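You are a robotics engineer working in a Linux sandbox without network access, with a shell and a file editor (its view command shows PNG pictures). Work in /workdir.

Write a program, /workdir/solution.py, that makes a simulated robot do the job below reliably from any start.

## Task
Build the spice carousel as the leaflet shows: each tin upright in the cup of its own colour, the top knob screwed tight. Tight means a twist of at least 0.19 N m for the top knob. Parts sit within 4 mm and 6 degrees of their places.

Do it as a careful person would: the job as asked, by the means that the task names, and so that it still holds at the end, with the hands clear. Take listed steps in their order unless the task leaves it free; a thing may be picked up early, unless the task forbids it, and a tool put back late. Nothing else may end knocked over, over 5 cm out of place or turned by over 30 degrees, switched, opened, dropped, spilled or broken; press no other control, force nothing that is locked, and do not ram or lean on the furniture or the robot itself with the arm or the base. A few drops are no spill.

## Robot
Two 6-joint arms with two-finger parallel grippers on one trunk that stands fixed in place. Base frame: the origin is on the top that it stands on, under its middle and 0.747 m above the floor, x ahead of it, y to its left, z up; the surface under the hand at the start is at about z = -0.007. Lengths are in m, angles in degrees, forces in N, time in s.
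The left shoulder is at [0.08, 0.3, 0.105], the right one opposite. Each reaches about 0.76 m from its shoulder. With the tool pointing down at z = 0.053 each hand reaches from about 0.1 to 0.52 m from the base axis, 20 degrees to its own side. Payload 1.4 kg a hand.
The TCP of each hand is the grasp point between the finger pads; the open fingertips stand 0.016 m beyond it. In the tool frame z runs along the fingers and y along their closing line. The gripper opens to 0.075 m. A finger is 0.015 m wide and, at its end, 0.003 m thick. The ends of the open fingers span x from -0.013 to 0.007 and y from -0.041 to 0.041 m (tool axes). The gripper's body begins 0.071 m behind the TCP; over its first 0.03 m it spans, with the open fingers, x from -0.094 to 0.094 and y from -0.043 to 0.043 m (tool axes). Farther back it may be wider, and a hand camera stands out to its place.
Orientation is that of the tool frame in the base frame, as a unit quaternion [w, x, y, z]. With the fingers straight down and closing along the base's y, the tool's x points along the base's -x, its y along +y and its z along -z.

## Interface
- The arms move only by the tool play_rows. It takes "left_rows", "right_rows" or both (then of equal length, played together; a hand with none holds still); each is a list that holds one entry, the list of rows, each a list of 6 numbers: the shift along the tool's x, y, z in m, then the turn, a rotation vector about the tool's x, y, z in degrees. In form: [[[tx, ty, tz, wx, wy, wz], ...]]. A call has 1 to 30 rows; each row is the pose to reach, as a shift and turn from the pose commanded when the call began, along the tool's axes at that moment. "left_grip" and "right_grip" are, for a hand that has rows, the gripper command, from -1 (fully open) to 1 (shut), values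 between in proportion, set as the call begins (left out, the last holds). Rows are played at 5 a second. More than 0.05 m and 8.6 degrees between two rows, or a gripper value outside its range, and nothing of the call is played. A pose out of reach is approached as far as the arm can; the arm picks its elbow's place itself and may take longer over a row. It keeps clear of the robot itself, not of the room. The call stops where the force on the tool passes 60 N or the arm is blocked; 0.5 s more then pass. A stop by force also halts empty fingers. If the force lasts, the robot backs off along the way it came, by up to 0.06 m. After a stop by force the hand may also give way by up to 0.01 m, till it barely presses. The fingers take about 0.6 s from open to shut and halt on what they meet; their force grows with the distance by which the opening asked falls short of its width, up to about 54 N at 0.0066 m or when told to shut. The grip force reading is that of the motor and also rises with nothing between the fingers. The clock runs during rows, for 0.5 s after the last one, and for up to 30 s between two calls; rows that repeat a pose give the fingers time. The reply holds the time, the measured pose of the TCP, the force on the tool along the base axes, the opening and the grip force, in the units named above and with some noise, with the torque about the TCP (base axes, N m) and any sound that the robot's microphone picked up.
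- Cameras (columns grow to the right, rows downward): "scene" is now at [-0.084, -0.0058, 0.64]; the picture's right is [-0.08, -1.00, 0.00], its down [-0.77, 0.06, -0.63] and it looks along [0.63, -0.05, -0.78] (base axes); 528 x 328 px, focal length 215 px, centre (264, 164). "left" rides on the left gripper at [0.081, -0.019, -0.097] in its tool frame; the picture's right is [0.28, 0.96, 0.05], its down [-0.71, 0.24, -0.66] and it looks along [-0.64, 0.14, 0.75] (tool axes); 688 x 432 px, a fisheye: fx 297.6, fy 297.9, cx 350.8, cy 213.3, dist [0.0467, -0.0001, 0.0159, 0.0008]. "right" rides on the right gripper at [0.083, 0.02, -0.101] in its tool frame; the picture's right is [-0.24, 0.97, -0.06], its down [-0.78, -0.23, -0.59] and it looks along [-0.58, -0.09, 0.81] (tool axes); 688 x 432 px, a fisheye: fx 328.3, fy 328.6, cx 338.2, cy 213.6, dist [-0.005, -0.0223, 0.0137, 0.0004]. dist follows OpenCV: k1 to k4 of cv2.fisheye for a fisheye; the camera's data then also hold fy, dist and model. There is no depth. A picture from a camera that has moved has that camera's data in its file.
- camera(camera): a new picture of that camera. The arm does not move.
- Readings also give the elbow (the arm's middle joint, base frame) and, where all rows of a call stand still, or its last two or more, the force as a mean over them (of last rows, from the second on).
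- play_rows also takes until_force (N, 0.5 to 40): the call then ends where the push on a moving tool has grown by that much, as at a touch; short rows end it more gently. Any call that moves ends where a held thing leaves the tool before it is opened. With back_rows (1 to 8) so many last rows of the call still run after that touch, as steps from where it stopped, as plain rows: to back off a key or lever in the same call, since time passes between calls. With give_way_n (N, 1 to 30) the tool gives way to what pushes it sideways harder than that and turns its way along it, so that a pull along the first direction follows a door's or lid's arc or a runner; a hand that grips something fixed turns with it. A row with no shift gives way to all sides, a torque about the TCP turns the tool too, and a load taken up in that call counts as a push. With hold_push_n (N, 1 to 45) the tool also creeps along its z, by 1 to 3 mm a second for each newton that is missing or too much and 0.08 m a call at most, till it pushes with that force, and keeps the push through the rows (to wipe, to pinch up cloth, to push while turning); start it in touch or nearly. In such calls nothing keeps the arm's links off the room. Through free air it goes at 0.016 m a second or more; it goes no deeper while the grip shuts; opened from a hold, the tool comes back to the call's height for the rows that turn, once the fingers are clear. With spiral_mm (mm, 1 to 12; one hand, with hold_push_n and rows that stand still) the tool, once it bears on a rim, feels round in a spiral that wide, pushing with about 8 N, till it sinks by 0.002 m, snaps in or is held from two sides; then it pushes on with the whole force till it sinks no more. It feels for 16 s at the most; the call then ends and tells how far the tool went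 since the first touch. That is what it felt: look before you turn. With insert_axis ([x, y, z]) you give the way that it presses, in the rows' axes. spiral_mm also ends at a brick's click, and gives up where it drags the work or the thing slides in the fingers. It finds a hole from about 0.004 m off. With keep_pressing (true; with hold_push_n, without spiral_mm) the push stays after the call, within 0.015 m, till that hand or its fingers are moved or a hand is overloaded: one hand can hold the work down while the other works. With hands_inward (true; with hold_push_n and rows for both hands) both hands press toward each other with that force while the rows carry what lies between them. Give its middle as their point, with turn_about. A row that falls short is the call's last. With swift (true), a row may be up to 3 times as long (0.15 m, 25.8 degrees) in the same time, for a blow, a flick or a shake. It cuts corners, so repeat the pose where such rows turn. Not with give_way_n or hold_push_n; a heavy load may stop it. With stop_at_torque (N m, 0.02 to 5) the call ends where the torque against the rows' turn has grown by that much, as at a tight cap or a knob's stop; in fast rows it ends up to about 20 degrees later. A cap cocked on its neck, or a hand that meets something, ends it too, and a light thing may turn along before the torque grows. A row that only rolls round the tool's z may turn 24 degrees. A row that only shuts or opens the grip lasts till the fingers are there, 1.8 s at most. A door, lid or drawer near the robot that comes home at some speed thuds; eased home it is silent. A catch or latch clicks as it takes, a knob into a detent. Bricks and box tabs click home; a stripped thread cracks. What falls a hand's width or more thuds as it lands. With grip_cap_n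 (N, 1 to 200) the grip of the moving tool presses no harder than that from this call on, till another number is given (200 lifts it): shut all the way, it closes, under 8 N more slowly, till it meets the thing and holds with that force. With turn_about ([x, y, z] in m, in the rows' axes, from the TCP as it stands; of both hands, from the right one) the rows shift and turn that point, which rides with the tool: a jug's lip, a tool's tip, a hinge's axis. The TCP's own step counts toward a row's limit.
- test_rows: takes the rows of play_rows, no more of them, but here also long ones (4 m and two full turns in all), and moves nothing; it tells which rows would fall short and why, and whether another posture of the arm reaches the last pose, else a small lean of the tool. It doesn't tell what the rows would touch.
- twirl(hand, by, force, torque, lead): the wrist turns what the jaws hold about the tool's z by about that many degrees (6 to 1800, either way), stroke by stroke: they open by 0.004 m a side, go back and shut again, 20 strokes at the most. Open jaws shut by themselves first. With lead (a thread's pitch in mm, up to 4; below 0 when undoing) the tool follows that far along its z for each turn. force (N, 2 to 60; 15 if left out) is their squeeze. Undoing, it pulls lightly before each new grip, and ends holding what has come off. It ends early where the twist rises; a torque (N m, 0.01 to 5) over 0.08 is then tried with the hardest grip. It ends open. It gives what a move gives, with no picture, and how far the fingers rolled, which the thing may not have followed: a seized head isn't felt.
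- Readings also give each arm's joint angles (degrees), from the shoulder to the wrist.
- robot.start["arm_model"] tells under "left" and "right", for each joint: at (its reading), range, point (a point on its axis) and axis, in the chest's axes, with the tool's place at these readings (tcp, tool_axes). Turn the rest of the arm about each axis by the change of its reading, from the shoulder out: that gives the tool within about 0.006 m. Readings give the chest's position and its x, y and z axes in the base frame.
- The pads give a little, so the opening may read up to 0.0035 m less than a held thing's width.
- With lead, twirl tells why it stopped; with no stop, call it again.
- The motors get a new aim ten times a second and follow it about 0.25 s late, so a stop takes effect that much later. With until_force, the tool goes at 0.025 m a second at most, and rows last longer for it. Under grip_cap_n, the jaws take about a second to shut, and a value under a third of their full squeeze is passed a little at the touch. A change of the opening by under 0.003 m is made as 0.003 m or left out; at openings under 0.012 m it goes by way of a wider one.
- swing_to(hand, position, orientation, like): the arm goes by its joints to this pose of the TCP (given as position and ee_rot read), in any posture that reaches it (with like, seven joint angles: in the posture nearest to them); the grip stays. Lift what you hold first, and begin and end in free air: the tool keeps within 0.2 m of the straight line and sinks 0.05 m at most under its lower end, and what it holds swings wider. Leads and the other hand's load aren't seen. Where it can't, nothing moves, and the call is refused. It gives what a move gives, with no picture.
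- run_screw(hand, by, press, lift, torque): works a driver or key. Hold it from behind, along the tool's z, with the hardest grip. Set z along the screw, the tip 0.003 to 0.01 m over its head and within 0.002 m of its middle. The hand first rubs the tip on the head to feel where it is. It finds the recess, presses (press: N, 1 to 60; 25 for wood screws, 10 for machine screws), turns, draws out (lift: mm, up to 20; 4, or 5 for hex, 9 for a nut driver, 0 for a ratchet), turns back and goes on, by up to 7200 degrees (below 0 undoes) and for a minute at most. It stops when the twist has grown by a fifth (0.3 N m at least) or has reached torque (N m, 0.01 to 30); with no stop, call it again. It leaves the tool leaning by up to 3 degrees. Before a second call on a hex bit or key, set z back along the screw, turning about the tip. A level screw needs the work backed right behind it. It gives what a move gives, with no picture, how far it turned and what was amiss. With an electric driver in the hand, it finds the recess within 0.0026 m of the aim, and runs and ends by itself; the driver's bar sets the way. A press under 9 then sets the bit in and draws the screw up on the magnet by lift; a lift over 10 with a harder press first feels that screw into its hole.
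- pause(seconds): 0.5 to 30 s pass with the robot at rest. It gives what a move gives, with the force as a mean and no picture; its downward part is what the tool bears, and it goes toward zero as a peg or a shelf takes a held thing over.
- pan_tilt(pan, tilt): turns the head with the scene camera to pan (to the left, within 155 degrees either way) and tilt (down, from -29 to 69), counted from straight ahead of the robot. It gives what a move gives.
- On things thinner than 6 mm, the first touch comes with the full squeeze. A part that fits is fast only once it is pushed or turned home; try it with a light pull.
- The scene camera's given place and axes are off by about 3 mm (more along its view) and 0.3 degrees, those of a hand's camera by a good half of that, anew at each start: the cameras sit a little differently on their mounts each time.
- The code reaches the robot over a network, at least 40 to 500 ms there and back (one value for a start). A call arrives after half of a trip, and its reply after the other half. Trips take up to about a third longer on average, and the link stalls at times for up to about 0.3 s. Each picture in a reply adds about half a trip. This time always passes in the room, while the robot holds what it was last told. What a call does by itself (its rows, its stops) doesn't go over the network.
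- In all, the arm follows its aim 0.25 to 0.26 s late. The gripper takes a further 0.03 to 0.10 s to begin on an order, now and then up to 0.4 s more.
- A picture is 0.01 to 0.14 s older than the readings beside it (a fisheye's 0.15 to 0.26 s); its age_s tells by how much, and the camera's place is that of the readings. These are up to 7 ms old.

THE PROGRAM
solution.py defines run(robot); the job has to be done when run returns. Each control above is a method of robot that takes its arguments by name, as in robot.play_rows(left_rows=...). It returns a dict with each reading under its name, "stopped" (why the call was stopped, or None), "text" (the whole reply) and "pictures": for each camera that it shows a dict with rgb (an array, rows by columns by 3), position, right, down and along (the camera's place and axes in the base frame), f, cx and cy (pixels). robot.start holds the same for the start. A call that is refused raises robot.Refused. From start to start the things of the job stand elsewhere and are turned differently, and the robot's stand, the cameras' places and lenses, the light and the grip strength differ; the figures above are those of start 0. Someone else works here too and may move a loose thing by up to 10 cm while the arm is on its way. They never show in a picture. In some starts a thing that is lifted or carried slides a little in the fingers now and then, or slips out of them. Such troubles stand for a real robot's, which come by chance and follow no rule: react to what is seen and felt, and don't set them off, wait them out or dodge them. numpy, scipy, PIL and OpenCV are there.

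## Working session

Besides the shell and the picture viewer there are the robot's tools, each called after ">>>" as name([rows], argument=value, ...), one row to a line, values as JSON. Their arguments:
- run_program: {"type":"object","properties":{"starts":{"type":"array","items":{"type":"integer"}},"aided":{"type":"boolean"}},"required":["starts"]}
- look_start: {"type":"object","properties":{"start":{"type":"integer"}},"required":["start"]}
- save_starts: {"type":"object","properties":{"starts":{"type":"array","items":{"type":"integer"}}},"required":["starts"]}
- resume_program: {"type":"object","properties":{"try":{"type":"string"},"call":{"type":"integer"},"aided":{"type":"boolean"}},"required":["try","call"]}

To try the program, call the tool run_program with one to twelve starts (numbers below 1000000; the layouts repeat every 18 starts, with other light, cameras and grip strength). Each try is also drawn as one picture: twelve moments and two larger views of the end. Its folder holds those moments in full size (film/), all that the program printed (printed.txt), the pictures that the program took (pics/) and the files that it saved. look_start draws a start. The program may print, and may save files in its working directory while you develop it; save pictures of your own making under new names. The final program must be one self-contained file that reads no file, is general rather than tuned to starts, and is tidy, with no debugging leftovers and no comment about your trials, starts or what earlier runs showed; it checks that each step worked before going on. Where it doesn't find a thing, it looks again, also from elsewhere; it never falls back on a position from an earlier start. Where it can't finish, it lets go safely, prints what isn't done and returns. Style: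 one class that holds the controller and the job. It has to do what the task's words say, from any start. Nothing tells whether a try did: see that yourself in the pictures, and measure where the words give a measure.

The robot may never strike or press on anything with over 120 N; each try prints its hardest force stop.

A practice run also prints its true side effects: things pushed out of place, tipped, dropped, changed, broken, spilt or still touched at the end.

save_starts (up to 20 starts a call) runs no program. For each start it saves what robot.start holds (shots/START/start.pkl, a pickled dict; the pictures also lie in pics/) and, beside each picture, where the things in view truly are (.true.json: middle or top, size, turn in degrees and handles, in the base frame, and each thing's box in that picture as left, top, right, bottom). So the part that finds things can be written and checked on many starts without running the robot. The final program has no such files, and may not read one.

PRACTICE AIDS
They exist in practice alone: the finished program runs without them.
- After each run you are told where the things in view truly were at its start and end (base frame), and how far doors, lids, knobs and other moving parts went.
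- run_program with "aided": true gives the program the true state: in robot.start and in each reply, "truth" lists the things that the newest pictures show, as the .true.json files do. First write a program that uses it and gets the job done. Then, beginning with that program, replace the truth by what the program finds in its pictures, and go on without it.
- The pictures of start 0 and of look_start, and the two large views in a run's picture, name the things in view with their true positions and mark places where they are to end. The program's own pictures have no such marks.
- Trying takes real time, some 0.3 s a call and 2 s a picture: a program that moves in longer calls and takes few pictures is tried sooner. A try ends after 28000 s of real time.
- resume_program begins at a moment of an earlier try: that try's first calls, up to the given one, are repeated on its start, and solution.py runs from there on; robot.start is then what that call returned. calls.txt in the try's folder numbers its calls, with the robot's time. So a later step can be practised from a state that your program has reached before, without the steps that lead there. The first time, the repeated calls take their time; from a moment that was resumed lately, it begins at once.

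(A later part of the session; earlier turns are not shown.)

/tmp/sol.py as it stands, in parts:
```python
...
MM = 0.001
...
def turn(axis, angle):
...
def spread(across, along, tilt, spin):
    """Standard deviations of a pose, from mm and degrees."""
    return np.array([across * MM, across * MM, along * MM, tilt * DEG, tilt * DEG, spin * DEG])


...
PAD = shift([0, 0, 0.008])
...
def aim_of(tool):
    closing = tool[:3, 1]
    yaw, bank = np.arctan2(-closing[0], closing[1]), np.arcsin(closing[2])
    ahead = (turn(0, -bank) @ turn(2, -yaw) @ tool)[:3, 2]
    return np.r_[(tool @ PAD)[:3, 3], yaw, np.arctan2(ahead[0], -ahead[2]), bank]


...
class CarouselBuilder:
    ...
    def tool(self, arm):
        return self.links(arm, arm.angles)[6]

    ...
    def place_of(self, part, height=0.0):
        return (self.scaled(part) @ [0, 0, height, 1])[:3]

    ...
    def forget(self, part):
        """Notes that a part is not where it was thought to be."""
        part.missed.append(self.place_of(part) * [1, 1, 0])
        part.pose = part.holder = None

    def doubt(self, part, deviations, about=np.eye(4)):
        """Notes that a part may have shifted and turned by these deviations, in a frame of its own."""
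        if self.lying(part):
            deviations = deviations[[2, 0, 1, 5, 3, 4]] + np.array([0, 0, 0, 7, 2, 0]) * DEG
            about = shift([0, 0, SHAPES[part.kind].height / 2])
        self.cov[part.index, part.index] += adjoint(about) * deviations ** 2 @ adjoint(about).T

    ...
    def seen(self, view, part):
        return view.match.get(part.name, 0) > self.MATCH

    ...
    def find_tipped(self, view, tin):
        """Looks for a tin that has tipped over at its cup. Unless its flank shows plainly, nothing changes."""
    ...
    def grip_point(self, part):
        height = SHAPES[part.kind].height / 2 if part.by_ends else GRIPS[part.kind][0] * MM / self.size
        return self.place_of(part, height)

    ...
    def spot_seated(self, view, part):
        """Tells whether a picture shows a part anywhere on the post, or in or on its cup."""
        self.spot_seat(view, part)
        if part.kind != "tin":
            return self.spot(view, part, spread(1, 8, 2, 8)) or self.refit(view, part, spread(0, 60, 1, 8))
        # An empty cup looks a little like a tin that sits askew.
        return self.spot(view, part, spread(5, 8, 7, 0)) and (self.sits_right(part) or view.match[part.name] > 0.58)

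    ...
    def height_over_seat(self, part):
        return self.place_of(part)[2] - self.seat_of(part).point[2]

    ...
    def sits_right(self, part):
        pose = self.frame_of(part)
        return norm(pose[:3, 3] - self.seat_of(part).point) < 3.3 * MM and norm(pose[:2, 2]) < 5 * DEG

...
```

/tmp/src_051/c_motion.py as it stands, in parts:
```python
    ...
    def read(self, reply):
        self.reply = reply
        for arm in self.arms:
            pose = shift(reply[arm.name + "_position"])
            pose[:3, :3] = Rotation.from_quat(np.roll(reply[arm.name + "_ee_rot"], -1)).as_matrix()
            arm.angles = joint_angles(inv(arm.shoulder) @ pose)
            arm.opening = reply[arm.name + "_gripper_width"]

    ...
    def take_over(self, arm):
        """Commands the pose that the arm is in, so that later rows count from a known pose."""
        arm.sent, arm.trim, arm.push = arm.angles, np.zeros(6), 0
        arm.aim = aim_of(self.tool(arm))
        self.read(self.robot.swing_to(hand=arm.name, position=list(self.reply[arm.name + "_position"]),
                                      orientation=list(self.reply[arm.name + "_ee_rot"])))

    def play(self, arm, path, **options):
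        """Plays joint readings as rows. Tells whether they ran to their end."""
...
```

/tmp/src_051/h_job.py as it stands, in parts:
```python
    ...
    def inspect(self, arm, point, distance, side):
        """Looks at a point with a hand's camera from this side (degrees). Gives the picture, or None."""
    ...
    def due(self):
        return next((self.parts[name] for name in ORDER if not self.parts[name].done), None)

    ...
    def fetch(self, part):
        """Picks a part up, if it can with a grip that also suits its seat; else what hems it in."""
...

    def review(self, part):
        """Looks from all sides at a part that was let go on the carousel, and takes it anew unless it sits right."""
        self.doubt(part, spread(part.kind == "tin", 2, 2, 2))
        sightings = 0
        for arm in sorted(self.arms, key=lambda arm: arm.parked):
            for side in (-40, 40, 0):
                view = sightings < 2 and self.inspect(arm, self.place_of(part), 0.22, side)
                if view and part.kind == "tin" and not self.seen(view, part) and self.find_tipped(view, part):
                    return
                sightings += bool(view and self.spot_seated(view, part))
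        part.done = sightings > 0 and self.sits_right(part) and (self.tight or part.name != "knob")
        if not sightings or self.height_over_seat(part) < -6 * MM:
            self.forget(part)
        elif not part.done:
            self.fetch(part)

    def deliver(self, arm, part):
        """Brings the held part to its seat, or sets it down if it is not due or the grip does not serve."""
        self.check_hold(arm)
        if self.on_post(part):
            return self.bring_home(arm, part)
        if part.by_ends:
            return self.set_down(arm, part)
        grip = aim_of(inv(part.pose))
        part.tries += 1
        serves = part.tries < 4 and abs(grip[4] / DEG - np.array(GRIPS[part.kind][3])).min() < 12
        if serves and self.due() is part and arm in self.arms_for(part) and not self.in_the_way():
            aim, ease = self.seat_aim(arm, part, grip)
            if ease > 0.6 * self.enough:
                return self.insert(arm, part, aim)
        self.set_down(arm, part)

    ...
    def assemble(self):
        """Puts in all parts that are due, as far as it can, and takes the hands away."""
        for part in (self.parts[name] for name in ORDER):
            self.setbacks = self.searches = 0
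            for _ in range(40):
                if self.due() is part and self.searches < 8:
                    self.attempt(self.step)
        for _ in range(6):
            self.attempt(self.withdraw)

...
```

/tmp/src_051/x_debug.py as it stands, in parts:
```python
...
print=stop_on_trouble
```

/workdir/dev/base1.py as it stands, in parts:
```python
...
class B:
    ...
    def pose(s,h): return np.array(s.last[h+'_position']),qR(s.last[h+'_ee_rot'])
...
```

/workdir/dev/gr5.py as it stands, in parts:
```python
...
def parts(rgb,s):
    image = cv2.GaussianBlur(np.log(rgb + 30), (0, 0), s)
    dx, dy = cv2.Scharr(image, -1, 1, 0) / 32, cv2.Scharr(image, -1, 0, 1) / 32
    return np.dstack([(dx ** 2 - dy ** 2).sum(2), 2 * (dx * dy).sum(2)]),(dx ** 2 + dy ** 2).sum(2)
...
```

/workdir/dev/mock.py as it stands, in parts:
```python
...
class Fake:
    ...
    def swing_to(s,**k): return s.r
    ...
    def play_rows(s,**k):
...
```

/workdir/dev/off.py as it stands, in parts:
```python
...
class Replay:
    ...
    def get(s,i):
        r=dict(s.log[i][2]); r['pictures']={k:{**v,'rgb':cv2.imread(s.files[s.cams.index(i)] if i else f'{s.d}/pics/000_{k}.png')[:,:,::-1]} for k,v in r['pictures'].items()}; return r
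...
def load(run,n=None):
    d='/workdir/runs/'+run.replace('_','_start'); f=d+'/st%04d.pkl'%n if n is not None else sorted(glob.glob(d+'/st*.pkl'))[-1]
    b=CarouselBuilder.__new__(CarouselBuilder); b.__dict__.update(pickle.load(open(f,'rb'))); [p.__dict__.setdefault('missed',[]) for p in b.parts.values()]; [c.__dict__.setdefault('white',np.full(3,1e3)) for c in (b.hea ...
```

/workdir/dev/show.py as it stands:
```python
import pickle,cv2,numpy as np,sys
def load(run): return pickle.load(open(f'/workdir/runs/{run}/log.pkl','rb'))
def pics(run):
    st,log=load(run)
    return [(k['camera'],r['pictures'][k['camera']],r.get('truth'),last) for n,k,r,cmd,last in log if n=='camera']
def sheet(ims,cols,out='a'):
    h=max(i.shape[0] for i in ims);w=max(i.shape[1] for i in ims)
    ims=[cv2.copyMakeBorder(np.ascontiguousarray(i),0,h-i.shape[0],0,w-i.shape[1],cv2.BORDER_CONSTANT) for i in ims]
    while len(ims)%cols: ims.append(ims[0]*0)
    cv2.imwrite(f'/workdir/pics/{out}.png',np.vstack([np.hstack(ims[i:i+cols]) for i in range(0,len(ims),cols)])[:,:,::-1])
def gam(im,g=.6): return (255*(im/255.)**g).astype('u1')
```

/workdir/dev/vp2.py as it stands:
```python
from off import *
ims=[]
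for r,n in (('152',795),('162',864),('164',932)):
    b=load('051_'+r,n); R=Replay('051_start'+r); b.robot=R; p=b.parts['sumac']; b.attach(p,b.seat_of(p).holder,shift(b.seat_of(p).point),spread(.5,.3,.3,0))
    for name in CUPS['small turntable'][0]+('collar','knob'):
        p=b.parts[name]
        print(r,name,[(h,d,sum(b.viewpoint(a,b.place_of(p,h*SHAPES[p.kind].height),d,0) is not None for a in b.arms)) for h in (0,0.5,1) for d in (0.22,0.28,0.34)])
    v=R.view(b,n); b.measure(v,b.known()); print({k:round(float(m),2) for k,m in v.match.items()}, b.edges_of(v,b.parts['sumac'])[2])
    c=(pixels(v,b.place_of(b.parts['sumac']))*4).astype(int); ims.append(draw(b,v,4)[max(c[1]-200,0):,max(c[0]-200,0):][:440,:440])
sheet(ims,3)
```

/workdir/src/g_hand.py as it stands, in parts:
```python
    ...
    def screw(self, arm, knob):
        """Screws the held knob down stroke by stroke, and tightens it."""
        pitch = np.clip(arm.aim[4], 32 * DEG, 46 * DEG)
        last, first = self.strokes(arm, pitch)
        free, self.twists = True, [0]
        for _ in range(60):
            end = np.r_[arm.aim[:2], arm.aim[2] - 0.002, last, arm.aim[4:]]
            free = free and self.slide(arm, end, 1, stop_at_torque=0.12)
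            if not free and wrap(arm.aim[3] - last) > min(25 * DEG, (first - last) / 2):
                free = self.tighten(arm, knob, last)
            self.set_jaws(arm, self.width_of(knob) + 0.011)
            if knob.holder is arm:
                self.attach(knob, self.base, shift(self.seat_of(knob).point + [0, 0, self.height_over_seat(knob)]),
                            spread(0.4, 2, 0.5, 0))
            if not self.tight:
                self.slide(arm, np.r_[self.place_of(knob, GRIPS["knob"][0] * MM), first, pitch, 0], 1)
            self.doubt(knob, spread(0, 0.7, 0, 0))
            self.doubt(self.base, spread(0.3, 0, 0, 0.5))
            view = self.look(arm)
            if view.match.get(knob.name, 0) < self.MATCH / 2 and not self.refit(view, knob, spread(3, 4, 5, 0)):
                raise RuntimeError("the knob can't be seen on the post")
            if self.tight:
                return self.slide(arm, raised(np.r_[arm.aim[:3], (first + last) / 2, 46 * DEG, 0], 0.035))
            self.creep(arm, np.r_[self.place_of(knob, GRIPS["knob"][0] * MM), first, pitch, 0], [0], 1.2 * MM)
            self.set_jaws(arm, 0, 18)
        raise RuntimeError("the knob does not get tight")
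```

View /workdir/pics/a.png

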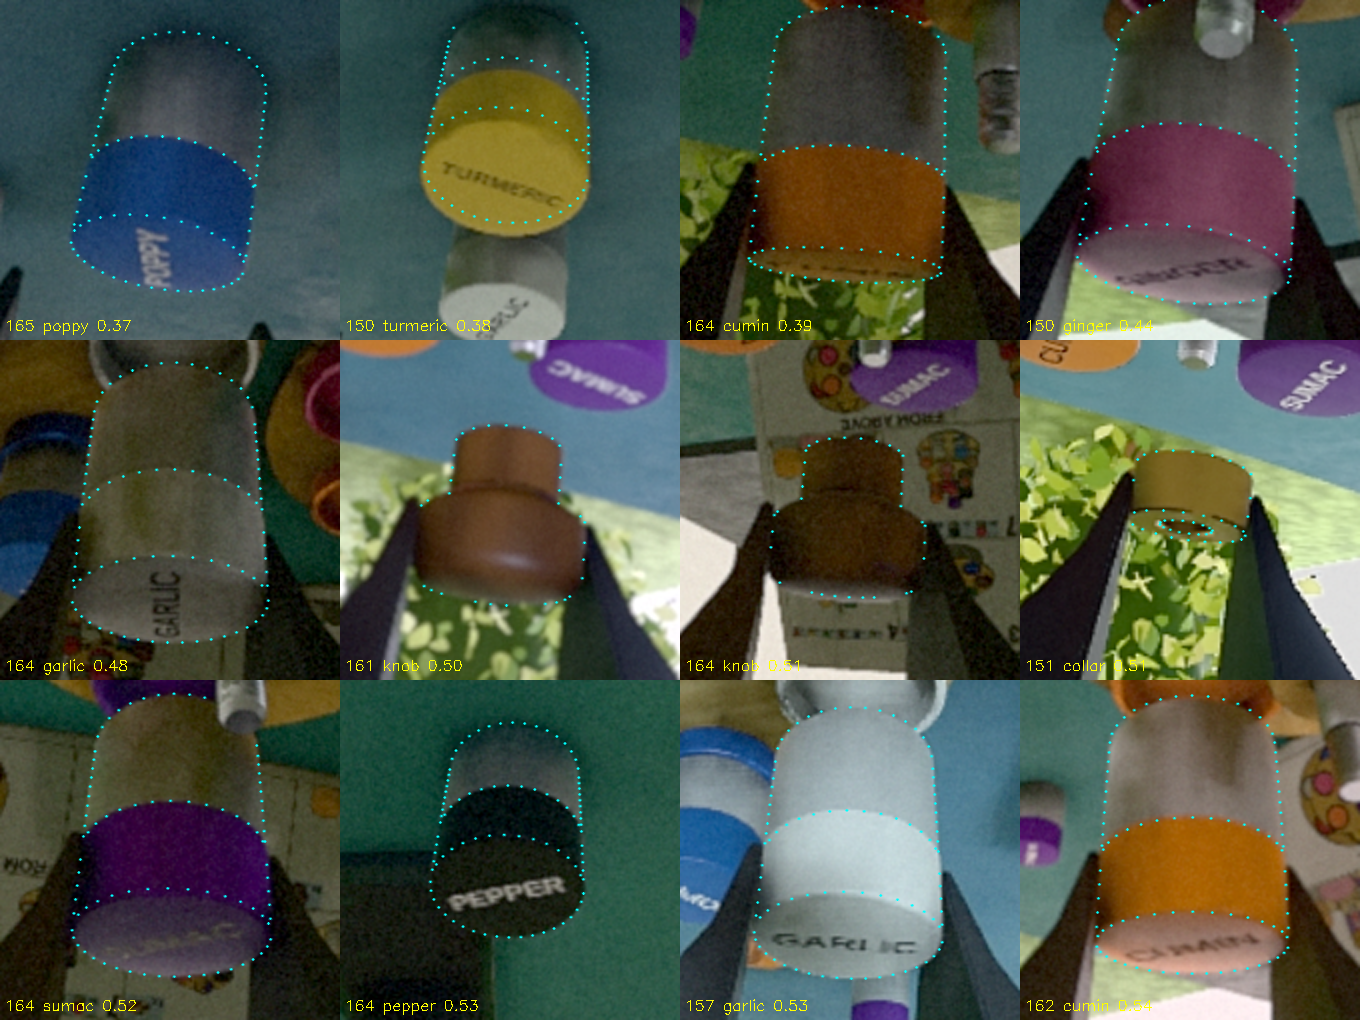

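```bash
cd /workdir/dev && export OMP_NUM_THREADS=1 && sed -i "s/b.robot=R$/b.robot=R; p=b.parts['sumac']; b.attach(p,b.seat_of(p).holder,shift(b.seat_of(p).point),spread(.5,.3,.3,0))/" vp2.py && python vp2.py
```

```text
152 cumin [(0, 0.22, 1), (0, 0.28, 2), (0, 0.34, 2), (0.5, 0.22, 2), (0.5, 0.28, 2), (0.5, 0.34, 2), (1, 0.22, 2), (1, 0.28, 2), (1, 0.34, 2)]
152 sumac [(0, 0.22, 0), (0, 0.28, 2), (0, 0.34, 2), (0.5, 0.22, 1), (0.5, 0.28, 2), (0.5, 0.34, 2), (1, 0.22, 1), (1, 0.28, 2), (1, 0.34, 2)]
152 pepper [(0, 0.22, 1), (0, 0.28, 2), (0, 0.34, 2), (0.5, 0.22, 2), (0.5, 0.28, 2), (0.5, 0.34, 2), (1, 0.22, 2), (1, 0.28, 2), (1, 0.34, 2)]
152 ginger [(0, 0.22, 2), (0, 0.28, 2), (0, 0.34, 2), (0.5, 0.22, 2), (0.5, 0.28, 2), (0.5, 0.34, 2), (1, 0.22, 2), (1, 0.28, 2), (1, 0.34, 2)]
152 collar [(0, 0.22, 2), (0, 0.28, 2), (0, 0.34, 2), (0.5, 0.22, 2), (0.5, 0.28, 2), (0.5, 0.34, 2), (1, 0.22, 2), (1, 0.28, 2), (1, 0.34, 2)]
152 knob [(0, 0.22, 2), (0, 0.28, 2), (0, 0.34, 2), (0.5, 0.22, 2), (0.5, 0.28, 2), (0.5, 0.34, 2), (1, 0.22, 2), (1, 0.28, 2), (1, 0.34, 2)]
{'paprika': 0.47, 'turmeric': 0.63, 'poppy': 0.32, 'garlic': 0.64, 'cumin': 0.64, 'sumac': 0.52, 'pepper': 0.62, 'ginger': 0.86, 'large turntable': 0.61, 'small turntable': 0.51, 'knob': 0.39} 0.4166666666666667
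162 cumin [(0, 0.22, 1), (0, 0.28, 2), (0, 0.34, 2), (0.5, 0.22, 2), (0.5, 0.28, 2), (0.5, 0.34, 2), (1, 0.22, 2), (1, 0.28, 2), (1, 0.34, 2)]
162 sumac [(0, 0.22, 0), (0, 0.28, 2), (0, 0.34, 2), (0.5, 0.22, 0), (0.5, 0.28, 2), (0.5, 0.34, 2), (1, 0.22, 2), (1, 0.28, 2), (1, 0.34, 2)]
162 pepper [(0, 0.22, 1), (0, 0.28, 2), (0, 0.34, 2), (0.5, 0.22, 1), (0.5, 0.28, 2), (0.5, 0.34, 2), (1, 0.22, 1), (1, 0.28, 2), (1, 0.34, 2)]
162 ginger [(0, 0.22, 2), (0, 0.28, 2), (0, 0.34, 2), (0.5, 0.22, 2), (0.5, 0.28, 2), (0.5, 0.34, 2), (1, 0.22, 2), (1, 0.28, 2), (1, 0.34, 2)]
162 collar [(0, 0.22, 2), (0, 0.28, 2), (0, 0.34, 2), (0.5, 0.22, 2), (0.5, 0.28, 2), (0.5, 0.34, 2), (1, 0.22, 2), (1, 0.28, 2), (1, 0.34, 2)]
162 knob [(0, 0.22, 2), (0, 0.28, 2), (0, 0.34, 2), (0.5, 0.22, 2), (0.5, 0.28, 2), (0.5, 0.34, 2), (1, 0.22, 2), (1, 0.28, 2), (1, 0.34, 2)]
{'turmeric': 0.44, 'oregano': 0.61, 'cinnamon': 0.57, 'cumin': 0.69, 'sumac': 0.41, 'pepper': 0.53, 'ginger': 0.74, 'large turntable': 0.58, 'small turntable': 0.58, 'knob': 0.34} 0.3854166666666667
164 cumin [(0, 0.22, 1), (0, 0.28, 2), (0, 0.34, 2), (0.5, 0.22, 2), (0.5, 0.28, 2), (0.5, 0.34, 2), (1, 0.22, 2), (1, 0.28, 2), (1, 0.34, 2)]
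164 sumac [(0, 0.22, 0), (0, 0.28, 2), (0, 0.34, 2), (0.5, 0.22, 2), (0.5, 0.28, 2), (0.5, 0.34, 2), (1, 0.22, 2), (1, 0.28, 2), (1, 0.34, 2)]
164 pepper [(0, 0.22, 1), (0, 0.28, 2), (0, 0.34, 2), (0.5, 0.22, 1), (0.5, 0.28, 2), (0.5, 0.34, 2), (1, 0.22, 1), (1, 0.28, 2), (1, 0.34, 2)]
164 ginger [(0, 0.22, 2), (0, 0.28, 2), (0, 0.34, 2), (0.5, 0.22, 2), (0.5, 0.28, 2), (0.5, 0.34, 2), (1, 0.22, 2), (1, 0.28, 2), (1, 0.34, 2)]
164 collar [(0, 0.22, 2), (0, 0.28, 2), (0, 0.34, 2), (0.5, 0.22, 2), (0.5, 0.28, 2), (0.5, 0.34, 2), (1, 0.22, 2), (1, 0.28, 2), (1, 0.34, 2)]
164 knob [(0, 0.22, 2), (0, 0.28, 2), (0, 0.34, 2), (0.5, 0.22, 2), (0.5, 0.28, 2), (0.5, 0.34, 2), (1, 0.22, 2), (1, 0.28, 2), (1, 0.34, 2)]
{'paprika': 0.35, 'turmeric': 0.57, 'oregano': 0.47, 'cumin': 0.69, 'sumac': 0.39, 'pepper': 0.57, 'ginger': 0.73, 'large turntable': 0.62, 'small turntable': 0.44, 'knob': 0.42} 0.4583333333333333
```

View /workdir/pics/a.png

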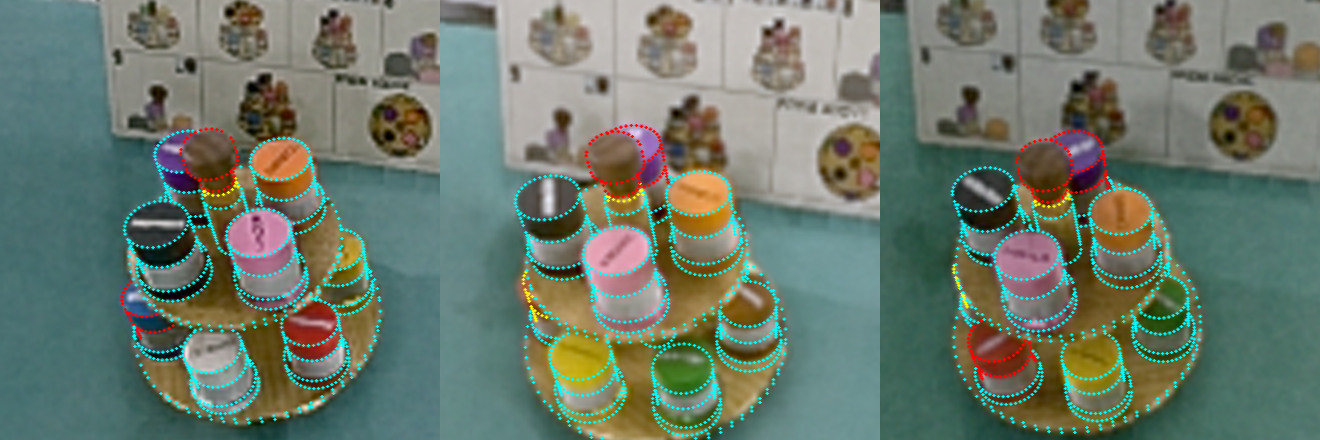

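```bash
cd /workdir && python - <<'E'
s=open('src/h_job.py').read()
a=s.index("    def review(self, part):"); b=s.index("    def deliver(")
new='''    def review(self, part):
        """Looks from all sides at a part that was let go on the carousel, and takes it anew unless it sits right."""
        self.doubt(part, spread(part.kind == "tin", 2, 2, 2))
        sightings = misses = 0
        for arm in sorted(self.arms, key=lambda arm: arm.parked):
            for distance, side in ((0.22, -40), (0.22, 40), (0.28, -50), (0.28, 50)):
                view = sightings < 2 and self.inspect(arm, self.place_of(part), distance, side)
                if not view:
                    continue
                if part.kind == "tin" and not self.seen(view, part) and self.find_tipped(view, part):
                    return
                misses += part in view.missing
                sightings += self.spot_seated(view, part)
        # Once the knob is tight, each part has been seen in its seat, and one that is only hidden is still there.
        there = sightings > 0 or self.tight and misses < 2
        part.done = there and self.sits_right(part) and (self.tight or part.name != "knob")
        if not there or self.height_over_seat(part) < -6 * MM:
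            self.forget(part)
        elif not part.done:
            self.fetch(part)

'''
open('src/h_job.py','w').write(s[:a]+new+s[b:])
E
cat src/c_motion.py; sed -n 1,75p runs/051_start164/out.txt | grep -v "base E" | cut -c1-200; grep -n "Trying\|pick" runs/050_start146/out.txt | head -30
```

```text
    # ------------------------------------------------------------ moving

    def read(self, reply):
        self.reply = reply
        for arm in self.arms:
            pose = shift(reply[arm.name + "_position"])
            pose[:3, :3] = Rotation.from_quat(np.roll(reply[arm.name + "_ee_rot"], -1)).as_matrix()
            arm.angles = joint_angles(inv(arm.shoulder) @ pose)
            arm.opening = reply[arm.name + "_gripper_width"]

    def root(self, arm):
        return shift([0, 0, self.state[self.LIFT]]) @ arm.shoulder @ nudge(self.state[arm.root])

    @staticmethod
    def error_terms(angles):
        """What each joint's error grows with: a constant, its angle, and the weight on it."""
        load = np.zeros_like(angles)
        bend = np.cumsum(angles[..., 1:4], -1)
        load[..., 3] = 1.3 * np.cos(bend[..., 2])
        load[..., 2] = load[..., 3] + 5 * np.cos(bend[..., 1] - 0.24)
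        load[..., 1] = load[..., 2] + 8.5 * np.sin(bend[..., 0])
        return np.stack([np.ones_like(angles), angles, load], -2)

    def joint_errors(self, arm, angles):
        return (self.error_terms(angles) * self.state[arm.errors].reshape(3, 6)).sum(-2)

    def links(self, arm, angles):
        """True poses of joints and tool at these readings."""
        root = self.root(arm)
        poses = [root @ pose for pose in chain(angles + self.joint_errors(arm, angles))]
        return poses[:6] + [poses[6] @ nudge(self.state[arm.play])]

    def tool(self, arm):
        return self.links(arm, arm.angles)[6]

    def readings_for(self, arm, aim):
        true = joint_angles(inv(self.root(arm)) @ tool_pose(aim) @ inv(nudge(self.state[arm.play])))
        return true - self.joint_errors(arm, true - self.joint_errors(arm, true))

    @staticmethod
    def leeway(arm, angles):
        """How far the joints are from their limits."""
        return np.nan_to_num(np.minimum(angles - arm.limits[0], arm.limits[1] - angles).min(-1), nan=-1)

    def take_over(self, arm):
        """Commands the pose that the arm is in, so that later rows count from a known pose."""
        arm.sent, arm.trim, arm.push = arm.angles, np.zeros(6), 0
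        arm.aim = aim_of(self.tool(arm))
        self.read(self.robot.swing_to(hand=arm.name, position=list(self.reply[arm.name + "_position"]),
                                      orientation=list(self.reply[arm.name + "_ee_rot"])))

    def play(self, arm, path, **options):
        """Plays joint readings as rows. Tells whether they ran to their end."""
        rows = step_of(inv(chain(arm.sent)[6]) @ chain(path)[6])
        rows[:, 3:] /= DEG
        self.read(self.robot.play_rows(**{arm.name + "_rows": [rows.tolist()]}, **options))
        arm.sent, why = path[-1], self.reply["stopped"]
        short = re.search(r"approached as far.*?row (\d+)", self.reply["text"])
        if short:
            arm.barred.append(path[min(int(short[1]), len(path)) - 1])
            why = why or "a pose was out of reach"
        if why:
            self.take_over(arm)
            if "torque" not in why:
                raise RuntimeError(why)
        return not why

    def commands_for(self, arm, aims, push):
        """The commands that bring the soft joints to these aims while the pads bear down with a force."""
        path = self.readings_for(arm, aims)
        heights = (chain(path[:, None] + 1e-4 * np.eye(7, 6))[6] @ PAD)[..., 2, 3]
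        levers = (heights[:, :6] - heights[:, 6:]) / 1e-4
        return np.clip(path + arm.trim - push * levers / STIFFNESS, *arm.limits)

    def follow(self, arm, aims, pace=1.0, **options):
        """Moves along closely spaced aims, starting and stopping softly."""
        if self.leeway(arm, self.readings_for(arm, aims)).min() < -DEG:
            raise RuntimeError("a pose is out of reach")
        path = np.vstack([arm.sent, self.commands_for(arm, aims, arm.push)])
        poses = chain(path)[6]
        steps = step_of(inv(poses[:-1]) @ poses[1:])
        rows = np.maximum(norm(steps[:, :3], axis=1) / 0.03, norm(steps[:, 3:], axis=1) / (6.2 * DEG)) / pace
        rows = np.r_[0, np.cumsum(rows + 1e-6)]
        calls = int(np.ceil(rows[-1] / 27))
        time = np.linspace(0, 1, int(np.ceil(rows[-1] / calls + 0.7)) + 1)[1:]
        eased = np.r_[np.interp(time, (0, 0.1, 0.2, 0.8, 0.9, 1), (0, 0.03, 0.12, 0.88, 0.97, 1)), 1]
        arm.aim = aims[-1]
        for call in range(calls):
            at = (call + eased) * rows[-1] / calls
            if not self.play(arm, np.stack([np.interp(at, rows, joint) for joint in path.T], 1), **options):
                return False
        return True

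    def slide(self, arm, aim, pace=0.5, **options):
        """Moves in a straight line."""
        way = aim - arm.aim
        way[3] = wrap(way[3])
        return self.follow(arm, arm.aim + np.linspace(0, 1, 25)[1:, None] * way, pace, **options)

    def lag(self, arm):
        """Where the pads are, from where they should be."""
        return (self.tool(arm) @ PAD)[:3, 3] - arm.aim[:3]

    def creep(self, arm, aim, heights, within):
        """Comes down over an aim by steps, and trims the command for what the soft joints fall short."""
        for step in range(len(heights) + 6):
            if step >= len(heights) and norm(self.lag(arm) * [1, 1, 0.6]) < within:
                return
            arm.trim = np.clip(arm.trim + 0.7 * (self.readings_for(arm, arm.aim) - arm.angles), -3 * DEG, 3 * DEG)
            self.slide(arm, raised(aim, heights[min(step, len(heights) - 1)]), 0.3)

    def set_jaws(self, arm, opening, force=200):
        grip = float(np.clip(1 - 2 * opening / FULL_OPENING, -1, 1))
        self.play(arm, arm.sent[None], grip_cap_n=force, **{arm.name + "_grip": grip})

    @staticmethod
    def polar_aim(arm, bearing, reach, height, yaw, pitch):
        """An aim as seen from the shoulder; angles in degrees, counted toward the arm's own side."""
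        bearing, yaw = arm.side * bearing * DEG, arm.side * yaw * DEG
        x, y = arm.shoulder[:2, 3] + reach * np.array([np.cos(bearing), np.sin(bearing)])
        return np.array([x, y, height, bearing + yaw, pitch * DEG, 0])

    @staticmethod
    def to_polar(arm, aim):
        x, y = np.moveaxis(aim[..., :2] - arm.shoulder[:2, 3], -1, 0)
        polar = aim.copy()
        polar[..., 0], polar[..., 1] = np.arctan2(y, x), np.hypot(x, y)
        polar[..., 3] = wrap(aim[..., 3] - polar[..., 0])
        return polar

    @staticmethod
    def from_polar(arm, polar):
        aim = polar.copy()
        aim[..., 0] = arm.shoulder[0, 3] + polar[..., 1] * np.cos(polar[..., 0])
        aim[..., 1] = arm.shoulder[1, 3] + polar[..., 1] * np.sin(polar[..., 0])
        aim[..., 3] += polar[..., 0]
        return aim
   4    7 STEP ball race size 1.000 cpu 0
  10   25   find scene unknown []
  15   33  inspect right (298 -30 0)
  20   45   together right paprika True 0.75
  20   45  inspect right (376 -128 0)
  24   50  inspect right (162 45 0)
  28   56  inspect left (298 30 0)
  35   80   together left paprika True 0.72
  35   80  inspect left (191 -35 0)
  39   85  inspect left (390 155 0)
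  47  101 STEP ball race size 1.005 cpu 8
  47  101  confirm large turntable E(-5.9 -0.4 3.0)t0
  47  101  inspect left (297 607 0)
  51  109   sure True
  51  109 STEP ball race size 1.006 cpu 8
  51  109  confirm ball race E(-4.2 0.0 2.7)t0
  51  109  inspect left (135 358 0)
  51  109  inspect left (135 358 0)
  51  109  inspect right (135 358 0)
  58  134   sure True
  58  134 STEP ball race size 1.005 cpu 9
  58  134  confirm cinnamon E(-1.2 3.5 3.8)t0
  58  134  inspect right (305 -355 0)
  63  145   sure True
  63  145 STEP ball race size 1.006 cpu 9
Trying again: no hand can reach the ball race
  63  145 STEP ball race size 1.006 cpu 9
Trying again: no hand can reach the ball race
  63  145 STEP ball race size 1.006 cpu 10
Trying again: no hand can reach the ball race
  63  145 STEP ball race size 1.006 cpu 10
  63  145  pick left ball race (135 358 13)(-20 -20 0)
  71  167   spot ball r 0.83 #25 E(-4.4 0.1 3.2)t0 
Trying again: a pose was out of reach
  73  169 STEP ball race size 1.006 cpu 11
  73  169  pick left ball race (135 358 13)(-28 -43 0)
  78  174   spot ball r 0.90 #27 E(-4.4 0.2 2.6)t0 
Trying again: a pose was out of reach
  87  185 STEP ball race size 1.006 cpu 12
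Trying again: no hand can reach the ball race
  87  185 STEP ball race size 1.006 cpu 12
  87  185  pick left ball race (135 358 13)(-25 -30 0)
Trying again: a pose was out of reach
  92  191 STEP ball race size 1.006 cpu 12
  92  191  pick left ball race (135 358 13)(-14 -10 0)
Trying again: a pose was out of reach
  97  196 STEP ball race size 1.006 cpu 13
  97  196  pick left ball race (135 358 13)(-28 -43 0)
 102  202   spot ball r 0.84 #32 E(-4.4 0.2 3.1)t0 
Trying again: a pose was out of reach
 111  212 STEP ball race size 1.006 cpu 13
 111  212  pick left ball race (135 358 13)(-29 -38 0)
 116  218   spot ball r 0.91 #35 E(-4.4 0.2 3.3)t0 
Trying again: it found no way there; nothing moved
 117  219 STEP ball race size 1.006 cpu 14
Trying again: no hand can reach the ball race
 117  219 STEP ball race size 1.006 cpu 14
 117  219  pick left ball race (135 358 13)(-28 -43 0)
 122  224   spot ball r 0.90 #37 E(-4.4 0.2 3.2)t0 
Trying again: a pose was out of reach
 131  234 STEP ball race size 1.006 cpu 15
 131  234  pick left ball race (135 358 13)(-26 -38 0)
 136  242   spot ball r 0.90 #40 E(-4.4 0.2 3.3)t0 
 142  250   held w (-2.1) lag (1.7 0.3 -4.5)
32:Trying again: no hand can reach the ball race
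34:Trying again: no hand can reach the ball race
36:Trying again: no hand can reach the ball race
38:Trying again: no hand can reach the ball race
41:Trying again: no hand can reach the ball race
53:Trying again: no hand can reach the ball race
55:Trying again: no hand can reach the ball race
57:Trying again: no hand can reach the ball race
59:Trying again: no hand can reach the ball race
62:Trying again: no hand can reach the ball race
74:Trying again: no hand can reach the ball race
76:Trying again: no hand can reach the ball race
78:Trying again: no hand can reach the ball race
80:Trying again: no hand can reach the ball race
83:Trying again: no hand can reach the ball race
95:Trying again: no hand can reach the ball race
97:Trying again: no hand can reach the ball race
99: 112  297  pick left ball race (143 362 13)(-22 -20 0)
102:Trying again: a pose was out of reach
104: 122  329  pick left ball race (143 363 13)(44 -38 0)
118: 154  387  pick left ball race (203 372 13)(-45 38 0)
159: 200  516  pick left turmeric (402 54 43)(-40 12 0)
168: 223  555  pick left large turntable (307 611 25)(50 46 0)
200: 271  633  pick left paprika (395 -83 43)(-50 22 0)
212: 296  677  pick right cinnamon (312 -356 43)(-10 30 0)
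223: 327  738  pick left turmeric (200 309 43)(40 12 0)
235: 354  798  pick left poppy (227 -47 43)(-60 12 0)
247: 384  845  pick left oregano (317 5 43)(-50 12 0)
259: 413  889  pick right garlic (560 -147 43)(20 30 0)
268: 439  946  pick left garlic (459 30 43)(-10 22 0)
```

```bash
cd /workdir/dev && export OMP_NUM_THREADS=1 && python - <<'E'
from off import *
R=Replay('051_start164')
for i in list(range(84,88))+list(range(108,119))+list(range(128,132)):
    n,k,r=R.log[i]
    t=r.get('text',''); m=re.search(r'[^\n]*approached as far[^\n]*',t)
    print(i,n,len(k.get('left_rows',[[]])[0]),r.get('left_position'),r.get('left_joint angles'),m[0][:400] if m else '')
E
grep -n "no way" ../runs/05*/out.txt ../runs/04*/out.txt ../runs/04*/printed.txt ../runs/038*/printed.txt 2>/dev/null | head
```

```text
84 play_rows 3 [0.1408, 0.3552, 0.0212] [4.7, 17.5, 0.0, 136.5, 68.4, 106.3, -20.8] 
85 play_rows 3 [0.1406, 0.3551, 0.021] [4.7, 17.4, 0.0, 136.6, 68.3, 106.2, -20.8] 
86 play_rows 3 [0.1406, 0.3551, 0.021] [4.7, 17.4, 0.0, 136.6, 68.3, 106.2, -20.8] left hand out of reach, approached as far as the arm can: row 2 (row 2: the arm would meet the robot's body; short by 0.004 m and 1.0 degrees)
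87 swing_to 0 [0.1402, 0.3552, 0.0223] [4.6, 17.3, 0.0, 136.5, 68.6, 106.2, -20.8] 
108 play_rows 3 [0.1413, 0.355, 0.019] [4.5, 16.8, 0.0, 136.9, 67.5, 106.0, -21.2] 
109 play_rows 2 [0.1413, 0.355, 0.019] [4.5, 16.8, 0.0, 136.9, 67.5, 106.0, -21.2] 
110 play_rows 3 [0.1413, 0.355, 0.019] [4.5, 16.8, 0.0, 136.9, 67.5, 106.0, -21.2] left hand out of reach, approached as far as the arm can: row 2 (row 2: the arm would meet the robot's body; short by 0.004 m and 1.0 degrees)
111 swing_to 0 [0.1413, 0.3554, 0.0197] [4.3, 16.7, 0.0, 136.8, 67.7, 106.0, -21.3] 
112 play_rows 1 [0.1414, 0.3552, 0.0195] [4.4, 16.7, 0.0, 136.8, 67.7, 106.0, -21.3] 
113 play_rows 10 [0.1794, 0.3893, 0.136] [-20.3, -20.9, 0.0, 119.7, 82.9, 92.7, -52.2] 
114 camera 0 None None 
115 play_rows 7 [0.141, 0.3554, 0.0843] [1.2, -8.4, 0.0, 133.3, 81.2, 102.9, -28.0] 
116 camera 0 None None 
117 play_rows 6 [0.1403, 0.3548, 0.0824] [1.4, -7.8, 0.0, 133.7, 80.8, 102.8, -27.6] left hand out of reach, approached as far as the arm can: row 2 (row 2: the arm would meet the robot's body; short by 0.011 m and 1.0 degrees)
118 play_rows 1 [0.1403, 0.3548, 0.0824] [1.4, -7.8, 0.0, 133.7, 80.8, 102.8, -27.6] 
128 play_rows 3 [0.1405, 0.3553, 0.0198] [4.4, 16.9, 0.0, 136.9, 67.7, 106.1, -21.1] 
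129 play_rows 3 [0.1405, 0.3553, 0.0198] [4.4, 16.9, 0.0, 136.9, 67.7, 106.1, -21.1] 
130 play_rows 3 [0.1405, 0.3553, 0.0198] [4.4, 16.9, 0.0, 136.9, 67.7, 106.1, -21.1] left hand out of reach, approached as far as the arm can: row 2 (row 2: the arm would meet the robot's body; short by 0.003 m and 1.0 degrees)
131 swing_to 0 [0.1408, 0.3549, 0.0204] [4.6, 16.8, 0.0, 136.8, 67.9, 106.0, -21.1] 
../runs/051_start164/out.txt:65:Trying again: it found no way there; nothing moved
../runs/042_start105/out.txt:184:Trying again: it found no way there; nothing moved
```

```bash
cd /workdir/dev && export OMP_NUM_THREADS=1 && python - <<'E'
from off import *
R=Replay('051_start164')
for n,rg in ((87,range(79,88)),(111,range(103,112)),(131,range(123,132)),(142,range(137,142))):
    b=load('051_164',n); p=b.parts['ball race']
    if p.holder is None: g=b.grip_point(p)
    for i in rg:
        if 'left_position' in R.log[i][2]:
            b.read(R.log[i][2]); print(i,R.log[i][0],((b.tool(b.left)@PAD)[:3,3]-g)*1000,R.log[i][2]['left_ft_force'])
E
```

```text
79 play_rows [-0.575 -0.761 35.824] [-0.2, -0.6, 0.7]
81 play_rows [-1.509  0.59  13.323] [-1.3, 0.5, 0.9]
82 play_rows [-1.587  0.344  5.562] [-1.1, -3.4, 12.1]
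83 play_rows [-1.346  0.378  6.505] [0.2, -1.1, 12.3]
84 play_rows [-1.019  0.507  7.854] [2.4, -1.0, 14.4]
85 play_rows [-1.205  0.412  7.646] [3.8, 1.9, 15.6]
86 play_rows [-1.205  0.412  7.646] [3.2, 2.1, 14.1]
87 swing_to [-1.623  0.491  8.941] [-0.8, -0.9, 0.0]
103 play_rows [-0.74  -0.657 35.741] [0.2, -0.2, 0.5]
105 play_rows [-0.109  0.594 14.228] [0.2, 1.0, 0.7]
106 play_rows [-0.17   0.294  5.767] [1.0, -1.7, 8.7]
107 play_rows [-0.17   0.294  5.767] [1.0, -0.5, 12.4]
108 play_rows [-0.185  0.305  5.978] [0.7, -0.8, 13.8]
109 play_rows [-0.185  0.305  5.978] [0.3, -0.4, 12.5]
110 play_rows [-0.185  0.305  5.978] [1.5, -0.7, 13.8]
111 swing_to [-0.192  0.682  6.671] [0.5, 0.4, -0.4]
123 play_rows [ 0.219  1.604 37.207] [0.1, 1.5, 0.0]
125 play_rows [ 0.694 -1.517 13.765] [0.1, 1.5, -0.5]
126 play_rows [-0.626  0.437  6.04 ] [0.1, -2.6, 7.5]
127 play_rows [-0.483  0.846  6.973] [0.2, -4.2, 13.0]
128 play_rows [-0.469  0.46   6.966] [2.0, 0.1, 14.4]
129 play_rows [-0.477  0.462  6.973] [2.3, 0.9, 14.6]
130 play_rows [-0.477  0.462  6.973] [1.9, -0.3, 13.9]
131 swing_to [-0.183  0.081  7.578] [-0.3, 0.2, -0.3]
137 play_rows [-0.861  1.248 34.093] [-1.2, 0.6, -1.5]
139 play_rows [-1.095 -1.727 16.553] [0.1, 0.1, 0.4]
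140 play_rows [0.115 0.334 1.673] [-0.7, 0.0, -0.3]
141 play_rows [0.219 0.463 1.869] [0.3, 0.7, 1.6]
```

```bash
cd /workdir && python - <<'E'
s=open('src/c_motion.py').read()
a=s.index("    def take_over("); b=s.index("    def play(")
new='''    def take_over(self, arm):
        """Commands the pose that the arm is in, so that later rows count from a known pose.

        Where the robot finds that pose too cramped, the hand first edges up and away from its shoulder.
        """
        for _ in range(6):
            arm.sent, arm.trim, arm.push = arm.angles, np.zeros(6), 0
            arm.aim = aim_of(self.tool(arm))
            try:
                return self.read(self.robot.swing_to(hand=arm.name, position=list(self.reply[arm.name + "_position"]),
                                                     orientation=list(self.reply[arm.name + "_ee_rot"])))
            except self.robot.Refused:
                away = inv(self.tool(arm)) @ turn(2, arm.angles[0]) @ [3 * MM, 0, 3 * MM, 0]
                self.read(self.robot.play_rows(**{arm.name + "_rows": [[away.tolist() + [0, 0]]]}))
        raise RuntimeError("the %s hand is stuck" % arm.name)

'''
open('src/c_motion.py','w').write(s[:a]+new+s[b:])
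s=open('src/h_job.py').read()
s=s.replace("for _ in range(40):\n                if self.due()","for _ in range(60):\n                if self.due()")
open('src/h_job.py','w').write(s)
E
grep -n "range(60)" src/h_job.py; cd dev; export OMP_NUM_THREADS=1; (timeout 550 python mock.py 1 1 2 10 15 0 > /tmp/m1.txt 2>&1 &  timeout 550 python mock.py 2 1 16 3 5 7 > /tmp/m2.txt 2>&1; wait); tail -n 12 /tmp/m1.txt /tmp/m2.txt | cut -c1-220; cd ..; TR=40 sh mk.sh ""
```

```text
212:            for _ in range(60):
==> /tmp/m1.txt <==
2 [25. 23.] 14s sim 1216 555 balR12* balL44>55:0 larL46>56:0 papL22 cinR30 turR30 popL12 oreL12 garR30* garL22 spaL52>50:0 smaL42>42:0 cumL30 pepL38 sumL22 ginR38 colL34 knoL38 ['The knob was tightened with 0.50 N m.']
10 [14. -7.] 13s sim 1178 531 balR44>56:0 oreR12* larL46>56:0 papR22 cinR30 turR12 popR12 oreR12 garR12 spaR46>46:0 smaR42>42:0 cumR22 pepR30 sumR46 ginR22 colR34 knoL38 ['The knob was tightened with 0.50 N m.']
15 [23. 39.] 16s sim 1056 501 balL44>55:0 larL46>56:0 papL12 cinL12 turL12 popL12 oreL30 garL22 spaL46>50:0 smaL42>42:0 cumL46 pepL38 sumL46 ginL38 colL34 knoL38 ['The knob was tightened with 0.50 N m.']
0 [31. 21.] 14s sim 1147 538 balL32>55:0 pepL12* ginL12* larL46>56:0 papL12 cinL22 turL12 popL22 oreR30 garL38 spaL46>46:0 smaL42>42:0 cumL30 pepL22 sumL38 ginL30 colL34 knoL38 ['The knob was tightened with 0.50 N m.']

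==> /tmp/m2.txt <==
16 [34. 14.] 13s sim 1109 514 balL38>55:0 pepL12* larL46>56:0 papL22 cinL12 turL12 popL30 oreL12 garL22 spaL46>46:0 smaL42>42:0 cumR38 pepL22 sumL22 ginL30 colL34 knoL44 ['The knob was tightened with 0.50 N m.']
3 [23. 24.] 14s sim 1304 571 balL38>55:0 larL46>56:0 papR30 cinL22 turR30 popL38 oreL12 garR38 spaR52>52:0 smaL42>42:0 cumR12* cumL46 pepL38 sumL38 ginR46 colL34 knoR12* knoL44 ['The knob was tightened with 0.50 N m.']
5 [12. 10.] 13s sim 1210 528 balL44>55:0 larL46>56:0 papR22 cinL30 turR22 popR12 oreR12 garR12 spaR46>46:0 smaL42>42:0 cumR22 pepR30 sumR30 ginL38 colR34 knoR38 ['The knob was tightened with 0.50 N m.']
7 [20. 22.] 11s sim 1117 524 balL44>53:62 larL46>53:37 papR46 cinL12 turR22 popL12 oreL22 garL22 spaL52>50:0 smaL48>48:0 cumR46 pepL38 sumR38 ginL38 colL40 knoL44 ['The knob was tightened with 0.50 N m.']
```

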